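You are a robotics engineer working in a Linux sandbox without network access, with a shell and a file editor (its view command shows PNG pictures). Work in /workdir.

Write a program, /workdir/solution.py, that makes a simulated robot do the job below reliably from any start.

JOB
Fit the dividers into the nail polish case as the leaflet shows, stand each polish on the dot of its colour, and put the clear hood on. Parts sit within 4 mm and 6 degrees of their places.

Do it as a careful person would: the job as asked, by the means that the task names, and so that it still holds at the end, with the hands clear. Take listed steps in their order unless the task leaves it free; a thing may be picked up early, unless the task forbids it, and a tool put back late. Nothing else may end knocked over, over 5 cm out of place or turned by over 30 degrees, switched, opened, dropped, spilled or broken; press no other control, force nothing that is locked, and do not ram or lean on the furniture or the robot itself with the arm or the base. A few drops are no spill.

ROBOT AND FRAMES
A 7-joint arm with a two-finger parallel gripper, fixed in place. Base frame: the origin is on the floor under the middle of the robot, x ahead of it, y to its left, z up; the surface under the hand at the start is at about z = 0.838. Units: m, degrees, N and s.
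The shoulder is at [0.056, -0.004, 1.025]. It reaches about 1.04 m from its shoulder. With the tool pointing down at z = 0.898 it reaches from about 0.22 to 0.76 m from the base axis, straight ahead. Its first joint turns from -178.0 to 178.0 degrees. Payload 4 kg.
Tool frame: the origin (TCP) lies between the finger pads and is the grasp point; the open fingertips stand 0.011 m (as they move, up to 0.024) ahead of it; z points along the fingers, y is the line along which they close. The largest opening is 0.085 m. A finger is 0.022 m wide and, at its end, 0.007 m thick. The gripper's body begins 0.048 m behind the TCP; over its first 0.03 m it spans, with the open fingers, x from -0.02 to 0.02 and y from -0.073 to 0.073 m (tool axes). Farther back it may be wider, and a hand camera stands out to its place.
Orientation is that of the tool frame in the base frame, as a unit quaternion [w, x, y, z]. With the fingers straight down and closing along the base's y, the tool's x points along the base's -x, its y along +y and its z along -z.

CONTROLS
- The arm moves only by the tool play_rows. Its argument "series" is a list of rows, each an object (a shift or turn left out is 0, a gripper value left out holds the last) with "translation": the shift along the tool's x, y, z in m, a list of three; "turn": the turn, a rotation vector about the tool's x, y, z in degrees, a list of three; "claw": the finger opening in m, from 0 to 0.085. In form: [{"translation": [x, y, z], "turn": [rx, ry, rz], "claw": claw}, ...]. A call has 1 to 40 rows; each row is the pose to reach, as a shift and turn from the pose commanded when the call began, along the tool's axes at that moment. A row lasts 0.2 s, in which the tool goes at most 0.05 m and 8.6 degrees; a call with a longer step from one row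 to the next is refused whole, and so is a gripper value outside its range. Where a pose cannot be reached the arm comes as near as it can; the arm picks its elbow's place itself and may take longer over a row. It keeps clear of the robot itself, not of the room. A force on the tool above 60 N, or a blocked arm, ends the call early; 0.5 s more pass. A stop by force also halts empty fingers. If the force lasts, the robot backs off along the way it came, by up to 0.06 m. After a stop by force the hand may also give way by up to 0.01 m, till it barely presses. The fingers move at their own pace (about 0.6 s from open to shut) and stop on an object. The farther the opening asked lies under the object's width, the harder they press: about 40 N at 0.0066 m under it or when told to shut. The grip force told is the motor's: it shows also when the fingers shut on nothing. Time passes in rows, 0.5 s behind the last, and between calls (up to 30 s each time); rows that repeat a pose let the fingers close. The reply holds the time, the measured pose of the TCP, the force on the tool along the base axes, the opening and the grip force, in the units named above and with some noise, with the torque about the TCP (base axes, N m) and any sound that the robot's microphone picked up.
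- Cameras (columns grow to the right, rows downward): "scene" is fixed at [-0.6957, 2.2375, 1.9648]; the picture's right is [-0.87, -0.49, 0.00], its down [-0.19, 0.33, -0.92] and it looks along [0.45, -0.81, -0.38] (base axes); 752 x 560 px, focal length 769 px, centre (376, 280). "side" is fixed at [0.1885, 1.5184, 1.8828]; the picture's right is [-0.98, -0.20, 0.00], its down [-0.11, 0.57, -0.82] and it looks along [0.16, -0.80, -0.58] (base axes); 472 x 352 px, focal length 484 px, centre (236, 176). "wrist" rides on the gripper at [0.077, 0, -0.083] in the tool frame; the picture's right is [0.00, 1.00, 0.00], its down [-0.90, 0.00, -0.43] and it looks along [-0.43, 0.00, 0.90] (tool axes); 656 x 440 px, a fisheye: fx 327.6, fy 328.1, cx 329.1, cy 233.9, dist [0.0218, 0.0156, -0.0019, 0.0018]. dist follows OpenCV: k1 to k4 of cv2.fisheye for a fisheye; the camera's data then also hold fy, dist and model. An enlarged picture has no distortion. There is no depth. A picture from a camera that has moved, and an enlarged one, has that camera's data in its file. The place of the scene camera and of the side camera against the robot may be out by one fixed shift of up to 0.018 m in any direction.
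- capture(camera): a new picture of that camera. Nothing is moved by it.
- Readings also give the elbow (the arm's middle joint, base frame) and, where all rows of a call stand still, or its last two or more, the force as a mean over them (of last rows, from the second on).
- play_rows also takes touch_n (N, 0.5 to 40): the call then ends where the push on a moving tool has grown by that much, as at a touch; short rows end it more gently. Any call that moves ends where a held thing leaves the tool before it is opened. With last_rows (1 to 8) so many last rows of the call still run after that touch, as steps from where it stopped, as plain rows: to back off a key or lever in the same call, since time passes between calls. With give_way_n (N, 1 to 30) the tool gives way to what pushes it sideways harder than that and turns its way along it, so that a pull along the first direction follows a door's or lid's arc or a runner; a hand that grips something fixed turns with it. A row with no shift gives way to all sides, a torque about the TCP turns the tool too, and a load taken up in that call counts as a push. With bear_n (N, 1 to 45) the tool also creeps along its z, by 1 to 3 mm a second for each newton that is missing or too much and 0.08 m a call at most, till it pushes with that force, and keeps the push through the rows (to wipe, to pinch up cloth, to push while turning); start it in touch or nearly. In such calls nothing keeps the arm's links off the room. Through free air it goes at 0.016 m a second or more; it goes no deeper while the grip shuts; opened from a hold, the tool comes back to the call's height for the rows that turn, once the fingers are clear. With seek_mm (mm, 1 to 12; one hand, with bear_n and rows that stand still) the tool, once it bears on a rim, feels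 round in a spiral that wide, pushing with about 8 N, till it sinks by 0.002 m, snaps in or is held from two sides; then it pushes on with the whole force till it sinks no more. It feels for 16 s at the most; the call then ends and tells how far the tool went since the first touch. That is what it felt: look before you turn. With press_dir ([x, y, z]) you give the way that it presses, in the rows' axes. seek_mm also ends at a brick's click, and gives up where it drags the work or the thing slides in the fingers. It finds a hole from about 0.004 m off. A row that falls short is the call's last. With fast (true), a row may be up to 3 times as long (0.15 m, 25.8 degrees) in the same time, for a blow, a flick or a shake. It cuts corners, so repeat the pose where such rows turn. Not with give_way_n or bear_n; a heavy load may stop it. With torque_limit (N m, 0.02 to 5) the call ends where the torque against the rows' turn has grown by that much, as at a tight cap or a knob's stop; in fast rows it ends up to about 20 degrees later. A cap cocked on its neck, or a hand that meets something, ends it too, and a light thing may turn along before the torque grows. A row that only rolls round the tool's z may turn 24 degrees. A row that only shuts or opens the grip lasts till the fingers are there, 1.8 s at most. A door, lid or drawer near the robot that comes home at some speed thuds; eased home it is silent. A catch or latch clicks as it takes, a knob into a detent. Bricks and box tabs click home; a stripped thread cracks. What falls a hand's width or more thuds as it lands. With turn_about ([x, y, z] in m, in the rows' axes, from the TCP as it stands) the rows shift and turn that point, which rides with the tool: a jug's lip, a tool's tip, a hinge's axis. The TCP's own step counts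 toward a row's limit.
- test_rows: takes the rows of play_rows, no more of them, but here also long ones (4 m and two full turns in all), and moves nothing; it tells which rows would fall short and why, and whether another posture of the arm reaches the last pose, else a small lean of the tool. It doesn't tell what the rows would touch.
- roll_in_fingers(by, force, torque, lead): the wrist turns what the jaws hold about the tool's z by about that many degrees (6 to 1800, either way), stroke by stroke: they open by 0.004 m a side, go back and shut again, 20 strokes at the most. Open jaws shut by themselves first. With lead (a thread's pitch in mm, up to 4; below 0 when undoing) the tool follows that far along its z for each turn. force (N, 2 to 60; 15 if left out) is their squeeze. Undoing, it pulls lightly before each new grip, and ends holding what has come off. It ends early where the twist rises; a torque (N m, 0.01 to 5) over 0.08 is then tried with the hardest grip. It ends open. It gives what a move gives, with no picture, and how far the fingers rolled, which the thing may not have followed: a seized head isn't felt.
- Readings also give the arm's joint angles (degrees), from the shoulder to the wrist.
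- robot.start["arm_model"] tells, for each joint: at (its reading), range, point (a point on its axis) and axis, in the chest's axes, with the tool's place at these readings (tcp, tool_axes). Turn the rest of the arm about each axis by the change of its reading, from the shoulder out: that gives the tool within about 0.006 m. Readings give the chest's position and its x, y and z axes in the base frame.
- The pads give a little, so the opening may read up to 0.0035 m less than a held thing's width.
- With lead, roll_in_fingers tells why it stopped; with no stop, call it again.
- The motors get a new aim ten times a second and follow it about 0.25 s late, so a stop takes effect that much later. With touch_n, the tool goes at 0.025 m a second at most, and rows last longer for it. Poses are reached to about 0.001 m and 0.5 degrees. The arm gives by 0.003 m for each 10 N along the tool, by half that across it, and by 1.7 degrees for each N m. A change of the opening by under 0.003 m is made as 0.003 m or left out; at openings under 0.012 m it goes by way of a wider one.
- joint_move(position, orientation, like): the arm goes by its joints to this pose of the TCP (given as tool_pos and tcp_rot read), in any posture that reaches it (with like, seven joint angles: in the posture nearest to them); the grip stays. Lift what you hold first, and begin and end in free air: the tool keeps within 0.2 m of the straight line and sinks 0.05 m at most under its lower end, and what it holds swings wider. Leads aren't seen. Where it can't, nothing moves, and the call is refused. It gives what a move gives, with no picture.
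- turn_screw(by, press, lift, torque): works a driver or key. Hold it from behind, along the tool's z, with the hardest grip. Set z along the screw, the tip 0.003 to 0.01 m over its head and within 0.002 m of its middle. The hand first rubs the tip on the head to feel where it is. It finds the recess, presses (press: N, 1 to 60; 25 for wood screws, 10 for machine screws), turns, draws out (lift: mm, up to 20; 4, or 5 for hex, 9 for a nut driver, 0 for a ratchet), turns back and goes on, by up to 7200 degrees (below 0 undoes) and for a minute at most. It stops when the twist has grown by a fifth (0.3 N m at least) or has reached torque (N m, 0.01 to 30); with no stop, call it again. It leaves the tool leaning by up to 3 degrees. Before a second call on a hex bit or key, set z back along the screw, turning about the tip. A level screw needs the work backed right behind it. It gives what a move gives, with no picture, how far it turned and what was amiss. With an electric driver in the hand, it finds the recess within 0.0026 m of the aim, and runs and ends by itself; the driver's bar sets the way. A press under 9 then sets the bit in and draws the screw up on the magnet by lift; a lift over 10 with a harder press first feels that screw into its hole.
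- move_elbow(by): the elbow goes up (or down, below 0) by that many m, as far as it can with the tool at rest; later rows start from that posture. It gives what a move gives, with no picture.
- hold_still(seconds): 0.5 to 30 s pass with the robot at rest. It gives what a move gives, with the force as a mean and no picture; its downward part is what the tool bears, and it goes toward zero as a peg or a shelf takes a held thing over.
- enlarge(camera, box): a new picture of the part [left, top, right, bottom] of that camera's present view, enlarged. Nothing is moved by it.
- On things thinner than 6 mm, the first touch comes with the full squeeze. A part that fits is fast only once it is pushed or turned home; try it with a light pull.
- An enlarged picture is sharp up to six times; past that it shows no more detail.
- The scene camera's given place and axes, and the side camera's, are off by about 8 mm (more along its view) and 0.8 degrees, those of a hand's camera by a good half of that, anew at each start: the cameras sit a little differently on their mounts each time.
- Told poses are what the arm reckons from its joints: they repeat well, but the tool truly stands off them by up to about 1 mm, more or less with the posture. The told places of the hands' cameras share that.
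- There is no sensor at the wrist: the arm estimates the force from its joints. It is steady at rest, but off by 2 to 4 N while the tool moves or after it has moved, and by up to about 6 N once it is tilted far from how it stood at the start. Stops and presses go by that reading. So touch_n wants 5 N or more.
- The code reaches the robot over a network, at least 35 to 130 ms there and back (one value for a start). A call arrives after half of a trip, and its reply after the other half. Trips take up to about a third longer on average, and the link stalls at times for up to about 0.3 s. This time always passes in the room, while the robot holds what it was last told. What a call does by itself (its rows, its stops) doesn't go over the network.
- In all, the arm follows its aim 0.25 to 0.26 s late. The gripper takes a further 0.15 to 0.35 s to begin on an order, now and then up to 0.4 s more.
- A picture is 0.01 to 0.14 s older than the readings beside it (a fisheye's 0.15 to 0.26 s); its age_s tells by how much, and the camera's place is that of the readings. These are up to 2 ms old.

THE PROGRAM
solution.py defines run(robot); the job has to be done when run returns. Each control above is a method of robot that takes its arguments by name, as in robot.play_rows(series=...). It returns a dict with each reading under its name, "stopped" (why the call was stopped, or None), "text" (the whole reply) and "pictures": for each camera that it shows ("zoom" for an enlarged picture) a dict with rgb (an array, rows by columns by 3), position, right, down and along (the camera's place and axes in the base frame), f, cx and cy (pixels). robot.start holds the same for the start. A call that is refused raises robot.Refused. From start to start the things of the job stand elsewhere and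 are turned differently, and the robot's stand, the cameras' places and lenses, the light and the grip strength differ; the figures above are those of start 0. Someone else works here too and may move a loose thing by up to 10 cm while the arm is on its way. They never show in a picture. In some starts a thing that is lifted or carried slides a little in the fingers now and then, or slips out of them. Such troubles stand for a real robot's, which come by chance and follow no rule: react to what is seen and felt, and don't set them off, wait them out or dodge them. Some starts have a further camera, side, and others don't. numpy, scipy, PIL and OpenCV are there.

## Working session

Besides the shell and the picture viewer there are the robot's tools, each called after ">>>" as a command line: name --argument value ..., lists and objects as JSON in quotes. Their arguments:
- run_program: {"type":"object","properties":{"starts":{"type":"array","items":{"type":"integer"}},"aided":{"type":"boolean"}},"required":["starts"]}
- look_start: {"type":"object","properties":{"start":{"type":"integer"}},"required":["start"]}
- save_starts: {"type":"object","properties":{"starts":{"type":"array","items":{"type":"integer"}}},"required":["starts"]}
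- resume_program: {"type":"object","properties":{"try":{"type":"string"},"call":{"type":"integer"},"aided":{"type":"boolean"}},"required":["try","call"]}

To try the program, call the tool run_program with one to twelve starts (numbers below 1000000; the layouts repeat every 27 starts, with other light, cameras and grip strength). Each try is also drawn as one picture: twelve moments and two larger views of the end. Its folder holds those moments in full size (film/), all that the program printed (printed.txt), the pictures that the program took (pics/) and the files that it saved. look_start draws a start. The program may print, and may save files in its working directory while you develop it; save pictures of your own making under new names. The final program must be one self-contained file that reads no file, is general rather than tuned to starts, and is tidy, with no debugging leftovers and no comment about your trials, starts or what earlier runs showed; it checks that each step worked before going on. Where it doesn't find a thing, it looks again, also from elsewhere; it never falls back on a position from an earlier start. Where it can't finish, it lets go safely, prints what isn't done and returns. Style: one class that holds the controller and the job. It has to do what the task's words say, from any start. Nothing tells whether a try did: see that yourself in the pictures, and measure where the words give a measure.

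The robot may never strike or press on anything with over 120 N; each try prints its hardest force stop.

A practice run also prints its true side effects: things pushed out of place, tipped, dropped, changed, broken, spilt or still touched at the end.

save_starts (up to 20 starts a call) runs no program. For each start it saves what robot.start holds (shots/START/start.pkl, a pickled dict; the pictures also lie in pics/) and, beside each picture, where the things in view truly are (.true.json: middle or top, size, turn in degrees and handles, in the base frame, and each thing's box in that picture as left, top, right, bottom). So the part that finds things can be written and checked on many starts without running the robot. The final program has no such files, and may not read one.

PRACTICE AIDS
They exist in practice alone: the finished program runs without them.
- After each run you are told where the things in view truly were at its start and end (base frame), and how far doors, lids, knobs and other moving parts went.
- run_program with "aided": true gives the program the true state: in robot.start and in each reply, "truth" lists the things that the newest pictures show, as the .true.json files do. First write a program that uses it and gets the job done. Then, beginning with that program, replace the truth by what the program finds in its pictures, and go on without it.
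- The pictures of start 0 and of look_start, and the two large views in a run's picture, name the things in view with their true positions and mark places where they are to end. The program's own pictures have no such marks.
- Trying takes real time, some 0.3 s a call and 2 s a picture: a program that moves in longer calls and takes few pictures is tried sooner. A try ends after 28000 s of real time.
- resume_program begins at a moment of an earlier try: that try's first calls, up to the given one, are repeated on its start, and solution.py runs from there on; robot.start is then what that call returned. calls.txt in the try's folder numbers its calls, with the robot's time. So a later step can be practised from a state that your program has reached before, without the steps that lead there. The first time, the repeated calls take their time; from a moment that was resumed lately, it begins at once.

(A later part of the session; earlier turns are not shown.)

>>> run_program --starts '[81,82,83,84,86,87,88,90]' --aided true

```text
start 81: the program ran to its end; ended at 257 s after 129 calls; force stops 0; side effects: none; picture: runs/019_start81/film.png
truly, at the start (base frame, m): nail polish case middle [0.583, -0.1, 0.861], turned -91.0 degrees; long grey divider middle [0.551, -0.233, 0.863], turned -6.0 degrees; short brown divider middle [0.543, -0.309, 0.863], turned -6.0 degrees; long grey divider middle [0.547, -0.271, 0.863], turned -6.0 degrees; short brown divider middle [0.539, -0.346, 0.863], turned -6.0 degrees; blue nail polish middle [0.448, 0.278, 0.852], turned 87.0 degrees; yellow nail polish middle [0.456, 0.219, 0.852], turned 90.0 degrees; pink nail polish middle [0.595, 0.189, 0.882], turned 45.0 degrees; teal nail polish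 middle [0.531, 0.098, 0.882], turned -63.0 degrees; red nail polish middle [0.45, 0.158, 0.852], turned -86.0 degrees; white nail polish middle [0.674, 0.156, 0.882], turned 102.0 degrees; purple nail polish middle [0.681, 0.077, 0.882], turned 11.0 degrees; orange nail polish middle [0.595, 0.056, 0.882], turned 26.0 degrees; green nail polish middle [0.598, 0.134, 0.882], turned 121.0 degrees; clear hood middle [0.528, -0.446, 0.898], turned -96.0 degrees; polish board middle [0.605, 0.155, 0.842], turned -90.0 degrees
truly, at the end (base frame, m): nail polish case middle [0.583, -0.1, 0.861], turned -91.0 degrees; long grey divider middle [0.558, -0.233, 0.87], turned -8.0 degrees; short brown divider middle [0.542, -0.308, 0.863], turned -6.0 degrees; long grey divider middle [0.564, -0.1, 0.867], turned -91.0 degrees; short brown divider middle [0.539, -0.347, 0.863], turned -6.0 degrees; blue nail polish middle [0.448, 0.278, 0.852], turned 87.0 degrees; yellow nail polish middle [0.456, 0.219, 0.852], turned 90.0 degrees; pink nail polish middle [0.595, 0.189, 0.882], turned 45.0 degrees; teal nail polish middle [0.531, 0.098, 0.882], turned -63.0 degrees; red nail polish middle [0.45, 0.158, 0.852], turned -86.0 degrees; white nail polish middle [0.674, 0.156, 0.882], turned 102.0 degrees; purple nail polish middle [0.681, 0.077, 0.882], turned 11.0 degrees; orange nail polish middle [0.595, 0.056, 0.882], turned 26.0 degrees; green nail polish middle [0.598, 0.134, 0.882], turned 121.0 degrees; clear hood middle [0.528, -0.446, 0.898], turned -96.0 degrees; divider board middle [0.537, -0.368, 0.848], turned -96.0 degrees
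truly, parts that move: wax warmer dial turns from 0 (shut) to 180 (open) degrees: 0 at the start, 0 to 0 on the way, 0 at the end; straightener jaw turns from 0 (shut) to 8 (open) degrees: 8 at the start, 8 to 8 on the way, 8 at the end; steamer nozzle turns from 0 (shut) to 30 (open) degrees: -0 at the start, -0 to -0 on the way, -0 at the end; make-up mirror head turns from 0 (shut) to 25 (open) degrees: 0 at the start, 0 to 0 on the way, 0 at the end

start 82: the program ran to its end; ended at 366 s after 184 calls; force stops 0; side effects: none; picture: runs/019_start82/film.png
truly, at the start (base frame, m): nail polish case middle [0.402, 0.385, 0.861], turned -36.0 degrees; long grey divider middle [0.518, 0.3, 0.863], turned 45.0 degrees; short brown divider middle [0.571, 0.246, 0.863], turned 45.0 degrees; long grey divider middle [0.545, 0.273, 0.863], turned 45.0 degrees; short brown divider middle [0.598, 0.219, 0.863], turned 45.0 degrees; blue nail polish middle [0.237, 0.625, 0.882], turned -142.0 degrees; yellow nail polish middle [0.191, 0.457, 0.852], turned 133.0 degrees; pink nail polish middle [0.155, 0.486, 0.852], turned 134.0 degrees; teal nail polish middle [0.389, 0.557, 0.882], turned -97.0 degrees; red nail polish middle [0.291, 0.45, 0.882], turned -134.0 degrees; white nail polish middle [0.166, 0.697, 0.882], turned -45.0 degrees; purple nail polish middle [0.305, 0.617, 0.882], turned -120.0 degrees; orange nail polish middle [0.26, 0.574, 0.882], turned 138.0 degrees; green nail polish middle [0.251, 0.686, 0.882], turned 67.0 degrees; clear hood middle [0.669, 0.148, 0.898], turned -45.0 degrees; divider board middle [0.614, 0.203, 0.848], turned -45.0 degrees
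truly, at the end (base frame, m): nail polish case middle [0.402, 0.385, 0.861], turned -36.0 degrees; long grey divider middle [0.414, 0.402, 0.867], turned -36.0 degrees; short brown divider middle [0.572, 0.246, 0.863], turned 45.0 degrees; long grey divider middle [0.531, 0.285, 0.86], turned 48.0 degrees; short brown divider middle [0.469, 0.338, 0.853], turned 54.0 degrees; blue nail polish middle [0.237, 0.625, 0.882], turned -142.0 degrees; yellow nail polish middle [0.191, 0.457, 0.852], turned 133.0 degrees; pink nail polish middle [0.155, 0.486, 0.852], turned 134.0 degrees; teal nail polish middle [0.389, 0.557, 0.882], turned -97.0 degrees; red nail polish middle [0.291, 0.45, 0.882], turned -134.0 degrees; white nail polish middle [0.166, 0.697, 0.882], turned -45.0 degrees; purple nail polish middle [0.305, 0.617, 0.882], turned -120.0 degrees; orange nail polish middle [0.26, 0.574, 0.882], turned 138.0 degrees; green nail polish middle [0.251, 0.686, 0.882], turned 67.0 degrees; clear hood middle [0.438, 0.095, 0.89], turned -46.0 degrees; straightener jaw middle [0.616, 0.516, 0.886], turned to 8.0 degrees (shut 0.0, open 8.0)
truly, parts that move: wax warmer dial turns from 0 (shut) to 180 (open) degrees: 0 at the start, 0 to 0 on the way, 0 at the end; straightener jaw turns from 0 (shut) to 8 (open) degrees: 8 at the start, 8 to 8 on the way, 8 at the end; steamer nozzle turns from 0 (shut) to 30 (open) degrees: -0 at the start, -0 to -0 on the way, -0 at the end; make-up mirror head turns from 0 (shut) to 25 (open) degrees: 0 at the start, 0 to 0 on the way, 0 at the end

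start 83: the program ran to its end; ended at 286 s after 144 calls; force stops 0; side effects: none; picture: runs/019_start83/film.png
truly, at the start (base frame, m): nail polish case middle [0.477, 0.418, 0.861], turned -45.0 degrees; long grey divider middle [0.594, 0.332, 0.863], turned 40.0 degrees; short brown divider middle [0.643, 0.274, 0.863], turned 40.0 degrees; long grey divider middle [0.618, 0.303, 0.863], turned 40.0 degrees; short brown divider middle [0.668, 0.245, 0.863], turned 40.0 degrees; blue nail polish middle [0.194, 0.669, 0.882], turned -81.0 degrees; yellow nail polish middle [0.257, 0.64, 0.882], turned 117.0 degrees; pink nail polish middle [0.356, 0.687, 0.882], turned -10.0 degrees; teal nail polish middle [0.429, 0.576, 0.882], turned -133.0 degrees; red nail polish middle [0.362, 0.482, 0.882], turned -45.0 degrees; white nail polish middle [0.288, 0.546, 0.882], turned 95.0 degrees; purple nail polish middle [0.387, 0.622, 0.882], turned 116.0 degrees; orange nail polish middle [0.377, 0.555, 0.882], turned -32.0 degrees; green nail polish middle [0.236, 0.728, 0.882], turned 61.0 degrees; clear hood middle [0.732, 0.168, 0.898], turned -50.0 degrees; polish board middle [0.318, 0.608, 0.842], turned -45.0 degrees
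truly, at the end (base frame, m): nail polish case middle [0.477, 0.418, 0.861], turned -45.0 degrees; long grey divider middle [0.492, 0.433, 0.867], turned -45.0 degrees; short brown divider middle [0.494, 0.403, 0.867], turned 45.0 degrees; long grey divider middle [0.619, 0.303, 0.863], turned 40.0 degrees; short brown divider middle [0.668, 0.245, 0.863], turned 40.0 degrees; blue nail polish middle [0.194, 0.669, 0.882], turned -81.0 degrees; yellow nail polish middle [0.257, 0.64, 0.882], turned 117.0 degrees; pink nail polish middle [0.356, 0.687, 0.882], turned -10.0 degrees; teal nail polish middle [0.429, 0.576, 0.882], turned -133.0 degrees; red nail polish middle [0.362, 0.482, 0.882], turned -45.0 degrees; white nail polish middle [0.288, 0.546, 0.882], turned 95.0 degrees; purple nail polish middle [0.387, 0.622, 0.882], turned 116.0 degrees; orange nail polish middle [0.377, 0.555, 0.882], turned -32.0 degrees; green nail polish middle [0.236, 0.728, 0.882], turned 61.0 degrees; clear hood middle [0.566, 0.093, 0.89], turned -65.0 degrees; divider board middle [0.682, 0.228, 0.848], turned -50.0 degrees
truly, parts that move: wax warmer dial turns from 0 (shut) to 180 (open) degrees: 0 at the start, 0 to 0 on the way, 0 at the end; straightener jaw turns from 0 (shut) to 8 (open) degrees: 8 at the start, 8 to 8 on the way, 8 at the end; steamer nozzle turns from 0 (shut) to 30 (open) degrees: -0 at the start, -0 to -0 on the way, -0 at the end; make-up mirror head turns from 0 (shut) to 25 (open) degrees: 0 at the start, 0 to 0 on the way, 0 at the end

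start 84: the program ran to its end; ended at 278 s after 138 calls; force stops 0; side effects: none; picture: runs/019_start84/film.png
truly, at the start (base frame, m): nail polish case middle [0.367, 0.434, 0.861], turned -43.0 degrees; long grey divider middle [0.437, 0.309, 0.863], turned 50.0 degrees; short brown divider middle [0.496, 0.261, 0.863], turned 50.0 degrees; long grey divider middle [0.466, 0.285, 0.863], turned 50.0 degrees; short brown divider middle [0.525, 0.237, 0.863], turned 50.0 degrees; blue nail polish middle [0.068, 0.683, 0.882], turned 59.0 degrees; yellow nail polish middle [0.153, 0.494, 0.852], turned 137.0 degrees; pink nail polish middle [0.129, 0.76, 0.882], turned 47.0 degrees; teal nail polish middle [0.355, 0.598, 0.882], turned 67.0 degrees; red nail polish middle [0.26, 0.496, 0.882], turned 137.0 degrees; white nail polish middle [0.202, 0.641, 0.882], turned 35.0 degrees; purple nail polish middle [0.151, 0.703, 0.882], turned 165.0 degrees; orange nail polish middle [0.235, 0.688, 0.882], turned 56.0 degrees; green nail polish middle [0.312, 0.637, 0.882], turned 6.0 degrees; clear hood middle [0.602, 0.173, 0.898], turned -40.0 degrees; polish board middle [0.212, 0.644, 0.842], turned -45.0 degrees
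truly, at the end (base frame, m): nail polish case middle [0.367, 0.434, 0.861], turned -43.0 degrees; long grey divider middle [0.416, 0.342, 0.84], turned 50.0 degrees; short brown divider middle [0.496, 0.261, 0.863], turned 51.0 degrees; long grey divider middle [0.353, 0.42, 0.867], turned 137.0 degrees; short brown divider middle [0.525, 0.237, 0.863], turned 50.0 degrees; blue nail polish middle [0.068, 0.683, 0.882], turned 59.0 degrees; yellow nail polish middle [0.153, 0.494, 0.852], turned 137.0 degrees; pink nail polish middle [0.129, 0.76, 0.882], turned 47.0 degrees; teal nail polish middle [0.355, 0.598, 0.882], turned 67.0 degrees; red nail polish middle [0.26, 0.496, 0.882], turned 137.0 degrees; white nail polish middle [0.202, 0.641, 0.882], turned 35.0 degrees; purple nail polish middle [0.151, 0.703, 0.882], turned 165.0 degrees; orange nail polish middle [0.235, 0.688, 0.882], turned 56.0 degrees; green nail polish middle [0.312, 0.637, 0.882], turned 6.0 degrees; clear hood middle [0.602, 0.173, 0.898], turned -40.0 degrees; divider board middle [0.542, 0.223, 0.848], turned -40.0 degrees
truly, parts that move: wax warmer dial turns from 0 (shut) to 180 (open) degrees: 0 at the start, 0 to 0 on the way, 0 at the end; straightener jaw turns from 0 (shut) to 8 (open) degrees: 8 at the start, 8 to 8 on the way, 8 at the end; steamer nozzle turns from 0 (shut) to 30 (open) degrees: -0 at the start, -0 to -0 on the way, -0 at the end; make-up mirror head turns from 0 (shut) to 25 (open) degrees: 0 at the start, 0 to 0 on the way, 0 at the end

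start 86: the program ran to its end; ended at 345 s after 191 calls; force stops 0; side effects: none; picture: runs/019_start86/film.png
truly, at the start (base frame, m): nail polish case middle [0.55, 0.05, 0.861], turned -90.0 degrees; long grey divider middle [0.505, -0.096, 0.863], turned 11.0 degrees; short brown divider middle [0.519, -0.17, 0.863], turned 11.0 degrees; long grey divider middle [0.512, -0.133, 0.863], turned 11.0 degrees; short brown divider middle [0.526, -0.208, 0.863], turned 11.0 degrees; blue nail polish middle [0.422, 0.44, 0.852], turned 90.0 degrees; yellow nail polish middle [0.405, 0.374, 0.852], turned -89.0 degrees; teal nail polish middle [0.628, 0.38, 0.882], turned -166.0 degrees; red nail polish middle [0.507, 0.229, 0.882], turned -19.0 degrees; white nail polish middle [0.591, 0.165, 0.882], turned 119.0 degrees; purple nail polish middle [0.515, 0.315, 0.882], turned 55.0 degrees; orange nail polish middle [0.629, 0.232, 0.882], turned 126.0 degrees; green nail polish middle [0.612, 0.321, 0.882], turned -18.0 degrees; clear hood middle [0.544, -0.306, 0.898], turned -79.0 degrees; polish board middle [0.555, 0.305, 0.842], turned -90.0 degrees; wax warmer dial middle [0.665, 0.26, 0.878], turned to 0.0 degrees (shut 0.0, open 180.0)
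truly, at the end (base frame, m): nail polish case middle [0.55, 0.05, 0.861], turned -90.0 degrees; long grey divider middle [0.526, 0.038, 0.87], turned 69.0 degrees; short brown divider middle [0.518, -0.171, 0.863], turned 11.0 degrees; long grey divider middle [0.513, -0.132, 0.863], turned 10.0 degrees; short brown divider middle [0.526, -0.208, 0.863], turned 11.0 degrees; blue nail polish middle [0.422, 0.44, 0.852], turned 90.0 degrees; yellow nail polish middle [0.405, 0.374, 0.852], turned -89.0 degrees; pink nail polish middle [0.628, 0.448, 0.882], turned -125.0 degrees; teal nail polish middle [0.628, 0.38, 0.882], turned -166.0 degrees; red nail polish middle [0.507, 0.229, 0.882], turned -19.0 degrees; white nail polish middle [0.591, 0.165, 0.882], turned 119.0 degrees; purple nail polish middle [0.515, 0.315, 0.882], turned 55.0 degrees; orange nail polish middle [0.629, 0.232, 0.882], turned 126.0 degrees; green nail polish middle [0.612, 0.321, 0.882], turned -18.0 degrees; clear hood middle [0.544, -0.306, 0.898], turned -79.0 degrees; tea tree oil bottle middle [0.857, 0.07, 1.282], turned -103.0 degrees
truly, parts that move: wax warmer dial turns from 0 (shut) to 180 (open) degrees: 0 at the start, 0 to 0 on the way, 0 at the end; straightener jaw turns from 0 (shut) to 8 (open) degrees: 8 at the start, 8 to 8 on the way, 8 at the end; steamer nozzle turns from 0 (shut) to 30 (open) degrees: -0 at the start, -0 to -0 on the way, -0 at the end; make-up mirror head turns from 0 (shut) to 25 (open) degrees: 0 at the start, 0 to 0 on the way, 0 at the end

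start 87: the program ran to its end; ended at 274 s after 141 calls; force stops 0; side effects: none; picture: runs/019_start87/film.png
truly, at the start (base frame, m): nail polish case middle [0.467, 0.401, 0.861], turned -45.0 degrees; long grey divider middle [0.548, 0.279, 0.863], turned 48.0 degrees; short brown divider middle [0.604, 0.228, 0.863], turned 48.0 degrees; long grey divider middle [0.576, 0.254, 0.863], turned 48.0 degrees; short brown divider middle [0.632, 0.202, 0.863], turned 48.0 degrees; blue nail polish middle [0.338, 0.676, 0.882], turned 118.0 degrees; yellow nail polish middle [0.372, 0.478, 0.882], turned 109.0 degrees; pink nail polish middle [0.253, 0.744, 0.882], turned 112.0 degrees; teal nail polish middle [0.199, 0.633, 0.882], turned 107.0 degrees; red nail polish middle [0.346, 0.551, 0.882], turned -138.0 degrees; white nail polish middle [0.228, 0.583, 0.882], turned -146.0 degrees; purple nail polish middle [0.293, 0.635, 0.882], turned -94.0 degrees; orange nail polish middle [0.432, 0.562, 0.882], turned -111.0 degrees; green nail polish middle [0.378, 0.641, 0.882], turned 41.0 degrees; clear hood middle [0.706, 0.135, 0.898], turned -42.0 degrees; divider board middle [0.649, 0.187, 0.848], turned -42.0 degrees
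truly, at the end (base frame, m): nail polish case middle [0.467, 0.401, 0.861], turned -45.0 degrees; long grey divider middle [0.481, 0.416, 0.867], turned -45.0 degrees; short brown divider middle [0.61, 0.223, 0.87], turned 48.0 degrees; long grey divider middle [0.452, 0.388, 0.867], turned -45.0 degrees; short brown divider middle [0.632, 0.203, 0.863], turned 48.0 degrees; blue nail polish middle [0.338, 0.676, 0.882], turned 118.0 degrees; yellow nail polish middle [0.372, 0.478, 0.882], turned 109.0 degrees; pink nail polish middle [0.253, 0.744, 0.882], turned 112.0 degrees; teal nail polish middle [0.199, 0.633, 0.882], turned 107.0 degrees; red nail polish middle [0.346, 0.551, 0.882], turned -138.0 degrees; white nail polish middle [0.228, 0.583, 0.882], turned -146.0 degrees; purple nail polish middle [0.293, 0.635, 0.882], turned -94.0 degrees; orange nail polish middle [0.432, 0.562, 0.882], turned -111.0 degrees; green nail polish middle [0.378, 0.641, 0.882], turned 41.0 degrees; clear hood middle [0.706, 0.135, 0.898], turned -42.0 degrees; divider board middle [0.648, 0.188, 0.848], turned -42.0 degrees
truly, parts that move: wax warmer dial turns from 0 (shut) to 180 (open) degrees: 0 at the start, 0 to 0 on the way, 0 at the end; straightener jaw turns from 0 (shut) to 8 (open) degrees: 8 at the start, 8 to 8 on the way, 8 at the end; steamer nozzle turns from 0 (shut) to 30 (open) degrees: -0 at the start, -0 to -0 on the way, -0 at the end; make-up mirror head turns from 0 (shut) to 25 (open) degrees: 0 at the start, 0 to 0 on the way, 0 at the end

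start 88: the program ran to its end; ended at 291 s after 146 calls; force stops 0; side effects: none; picture: runs/019_start88/film.png
truly, at the start (base frame, m): nail polish case middle [0.541, 0.05, 0.861], turned -92.0 degrees; long grey divider middle [0.604, -0.131, 0.863], turned 3.0 degrees; short brown divider middle [0.608, -0.207, 0.863], turned 3.0 degrees; long grey divider middle [0.606, -0.169, 0.863], turned 3.0 degrees; short brown divider middle [0.61, -0.245, 0.863], turned 3.0 degrees; blue nail polish middle [0.407, 0.308, 0.852], turned -95.0 degrees; yellow nail polish middle [0.478, 0.187, 0.882], turned -74.0 degrees; pink nail polish middle [0.53, 0.335, 0.882], turned -55.0 degrees; teal nail polish middle [0.472, 0.358, 0.882], turned 79.0 degrees; red nail polish middle [0.628, 0.193, 0.882], turned -136.0 degrees; white nail polish middle [0.515, 0.251, 0.882], turned -65.0 degrees; purple nail polish middle [0.57, 0.259, 0.882], turned -52.0 degrees; orange nail polish middle [0.618, 0.351, 0.882], turned -1.0 degrees; green nail polish middle [0.624, 0.284, 0.882], turned -112.0 degrees; clear hood middle [0.615, -0.345, 0.898], turned -87.0 degrees; polish board middle [0.555, 0.305, 0.842], turned -90.0 degrees
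truly, at the end (base frame, m): nail polish case middle [0.541, 0.05, 0.861], turned -92.0 degrees; long grey divider middle [0.562, 0.049, 0.867], turned 88.0 degrees; short brown divider middle [0.501, -0.17, 0.865], turned 3.0 degrees; long grey divider middle [0.521, 0.05, 0.867], turned 88.0 degrees; short brown divider middle [0.61, -0.245, 0.863], turned 3.0 degrees; blue nail polish middle [0.407, 0.308, 0.852], turned -95.0 degrees; yellow nail polish middle [0.478, 0.187, 0.882], turned -74.0 degrees; pink nail polish middle [0.53, 0.335, 0.882], turned -55.0 degrees; teal nail polish middle [0.472, 0.358, 0.882], turned 79.0 degrees; red nail polish middle [0.628, 0.193, 0.882], turned -136.0 degrees; white nail polish middle [0.515, 0.251, 0.882], turned -65.0 degrees; purple nail polish middle [0.57, 0.259, 0.882], turned -52.0 degrees; orange nail polish middle [0.618, 0.351, 0.882], turned -1.0 degrees; green nail polish middle [0.624, 0.284, 0.882], turned -112.0 degrees; clear hood middle [0.615, -0.345, 0.898], turned -87.0 degrees; divider board middle [0.611, -0.267, 0.848], turned -87.0 degrees
truly, parts that move: straightener jaw turns from 0 (shut) to 8 (open) degrees: 8 at the start, 8 to 8 on the way, 8 at the end; wax warmer dial turns from 0 (shut) to 180 (open) degrees: 0 at the start, 0 to 0 on the way, 0 at the end; steamer nozzle turns from 0 (shut) to 30 (open) degrees: -0 at the start, -0 to -0 on the way, -0 at the end; make-up mirror head turns from 0 (shut) to 25 (open) degrees: 0 at the start, 0 to 0 on the way, 0 at the end; hair straightener switch slides from 0 (shut) to 10 (open) mm: 0 at the start, 0 to 0 on the way, 0 at the end

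start 90: the program ran to its end; ended at 270 s after 132 calls; force stops 0; side effects: none; picture: runs/019_start90/film.png
truly, at the start (base frame, m): nail polish case middle [0.498, 0.01, 0.861], turned -91.0 degrees; long grey divider middle [0.481, -0.121, 0.863], turned -1.0 degrees; short brown divider middle [0.479, -0.197, 0.863], turned -1.0 degrees; long grey divider middle [0.48, -0.159, 0.863], turned -1.0 degrees; short brown divider middle [0.478, -0.235, 0.863], turned -1.0 degrees; blue nail polish middle [0.49, 0.373, 0.882], turned -87.0 degrees; yellow nail polish middle [0.407, 0.314, 0.852], turned -88.0 degrees; pink nail polish middle [0.521, 0.286, 0.882], turned 109.0 degrees; teal nail polish middle [0.511, 0.136, 0.882], turned -165.0 degrees; red nail polish middle [0.588, 0.268, 0.882], turned 165.0 degrees; white nail polish middle [0.553, 0.377, 0.882], turned -87.0 degrees; purple nail polish middle [0.516, 0.206, 0.882], turned -11.0 degrees; orange nail polish middle [0.628, 0.212, 0.882], turned 60.0 degrees; green nail polish middle [0.6, 0.369, 0.882], turned 177.0 degrees; clear hood middle [0.476, -0.335, 0.898], turned -91.0 degrees; divider board middle [0.478, -0.257, 0.848], turned -91.0 degrees
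truly, at the end (base frame, m): nail polish case middle [0.498, 0.01, 0.861], turned -91.0 degrees; long grey divider middle [0.518, 0.01, 0.867], turned 89.0 degrees; short brown divider middle [0.478, -0.198, 0.863], turned -1.0 degrees; long grey divider middle [0.478, 0.011, 0.867], turned 89.0 degrees; short brown divider middle [0.478, -0.236, 0.863], turned -1.0 degrees; blue nail polish middle [0.49, 0.373, 0.882], turned -87.0 degrees; yellow nail polish middle [0.407, 0.314, 0.852], turned -88.0 degrees; pink nail polish middle [0.521, 0.286, 0.882], turned 109.0 degrees; teal nail polish middle [0.511, 0.136, 0.882], turned -165.0 degrees; red nail polish middle [0.588, 0.268, 0.882], turned 165.0 degrees; white nail polish middle [0.553, 0.377, 0.882], turned -87.0 degrees; purple nail polish middle [0.516, 0.206, 0.882], turned -11.0 degrees; orange nail polish middle [0.628, 0.212, 0.882], turned 60.0 degrees; green nail polish middle [0.6, 0.369, 0.882], turned 177.0 degrees; clear hood middle [0.476, -0.335, 0.898], turned -91.0 degrees; divider board middle [0.478, -0.258, 0.848], turned -91.0 degrees
truly, parts that move: straightener jaw turns from 0 (shut) to 8 (open) degrees: 8 at the start, 8 to 8 on the way, 8 at the end; wax warmer dial turns from 0 (shut) to 180 (open) degrees: 0 at the start, 0 to 0 on the way, 0 at the end; steamer nozzle turns from 0 (shut) to 30 (open) degrees: -0 at the start, -0 to -0 on the way, -0 at the end; make-up mirror head turns from 0 (shut) to 25 (open) degrees: 0 at the start, 0 to 0 on the way, 0 at the end
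```

```bash
cd /workdir && wc -l src/*.py && ls runs | tail -20
```

```text
  280 src/a_head.py
  255 src/b_fit.py
  166 src/c_find.py
  203 src/d_room.py
   63 src/e_arm.py
  151 src/e_plan.py
  505 src/f_robot.py
 1623 total
017_start36
017_start37
017_start38
017_start39
018_start58
018_start62
018_start67
018_start69
018_start71
018_start73
018_start77
018_start78
019_start81
019_start82
019_start83
019_start84
019_start86
019_start87
019_start88
019_start90
```

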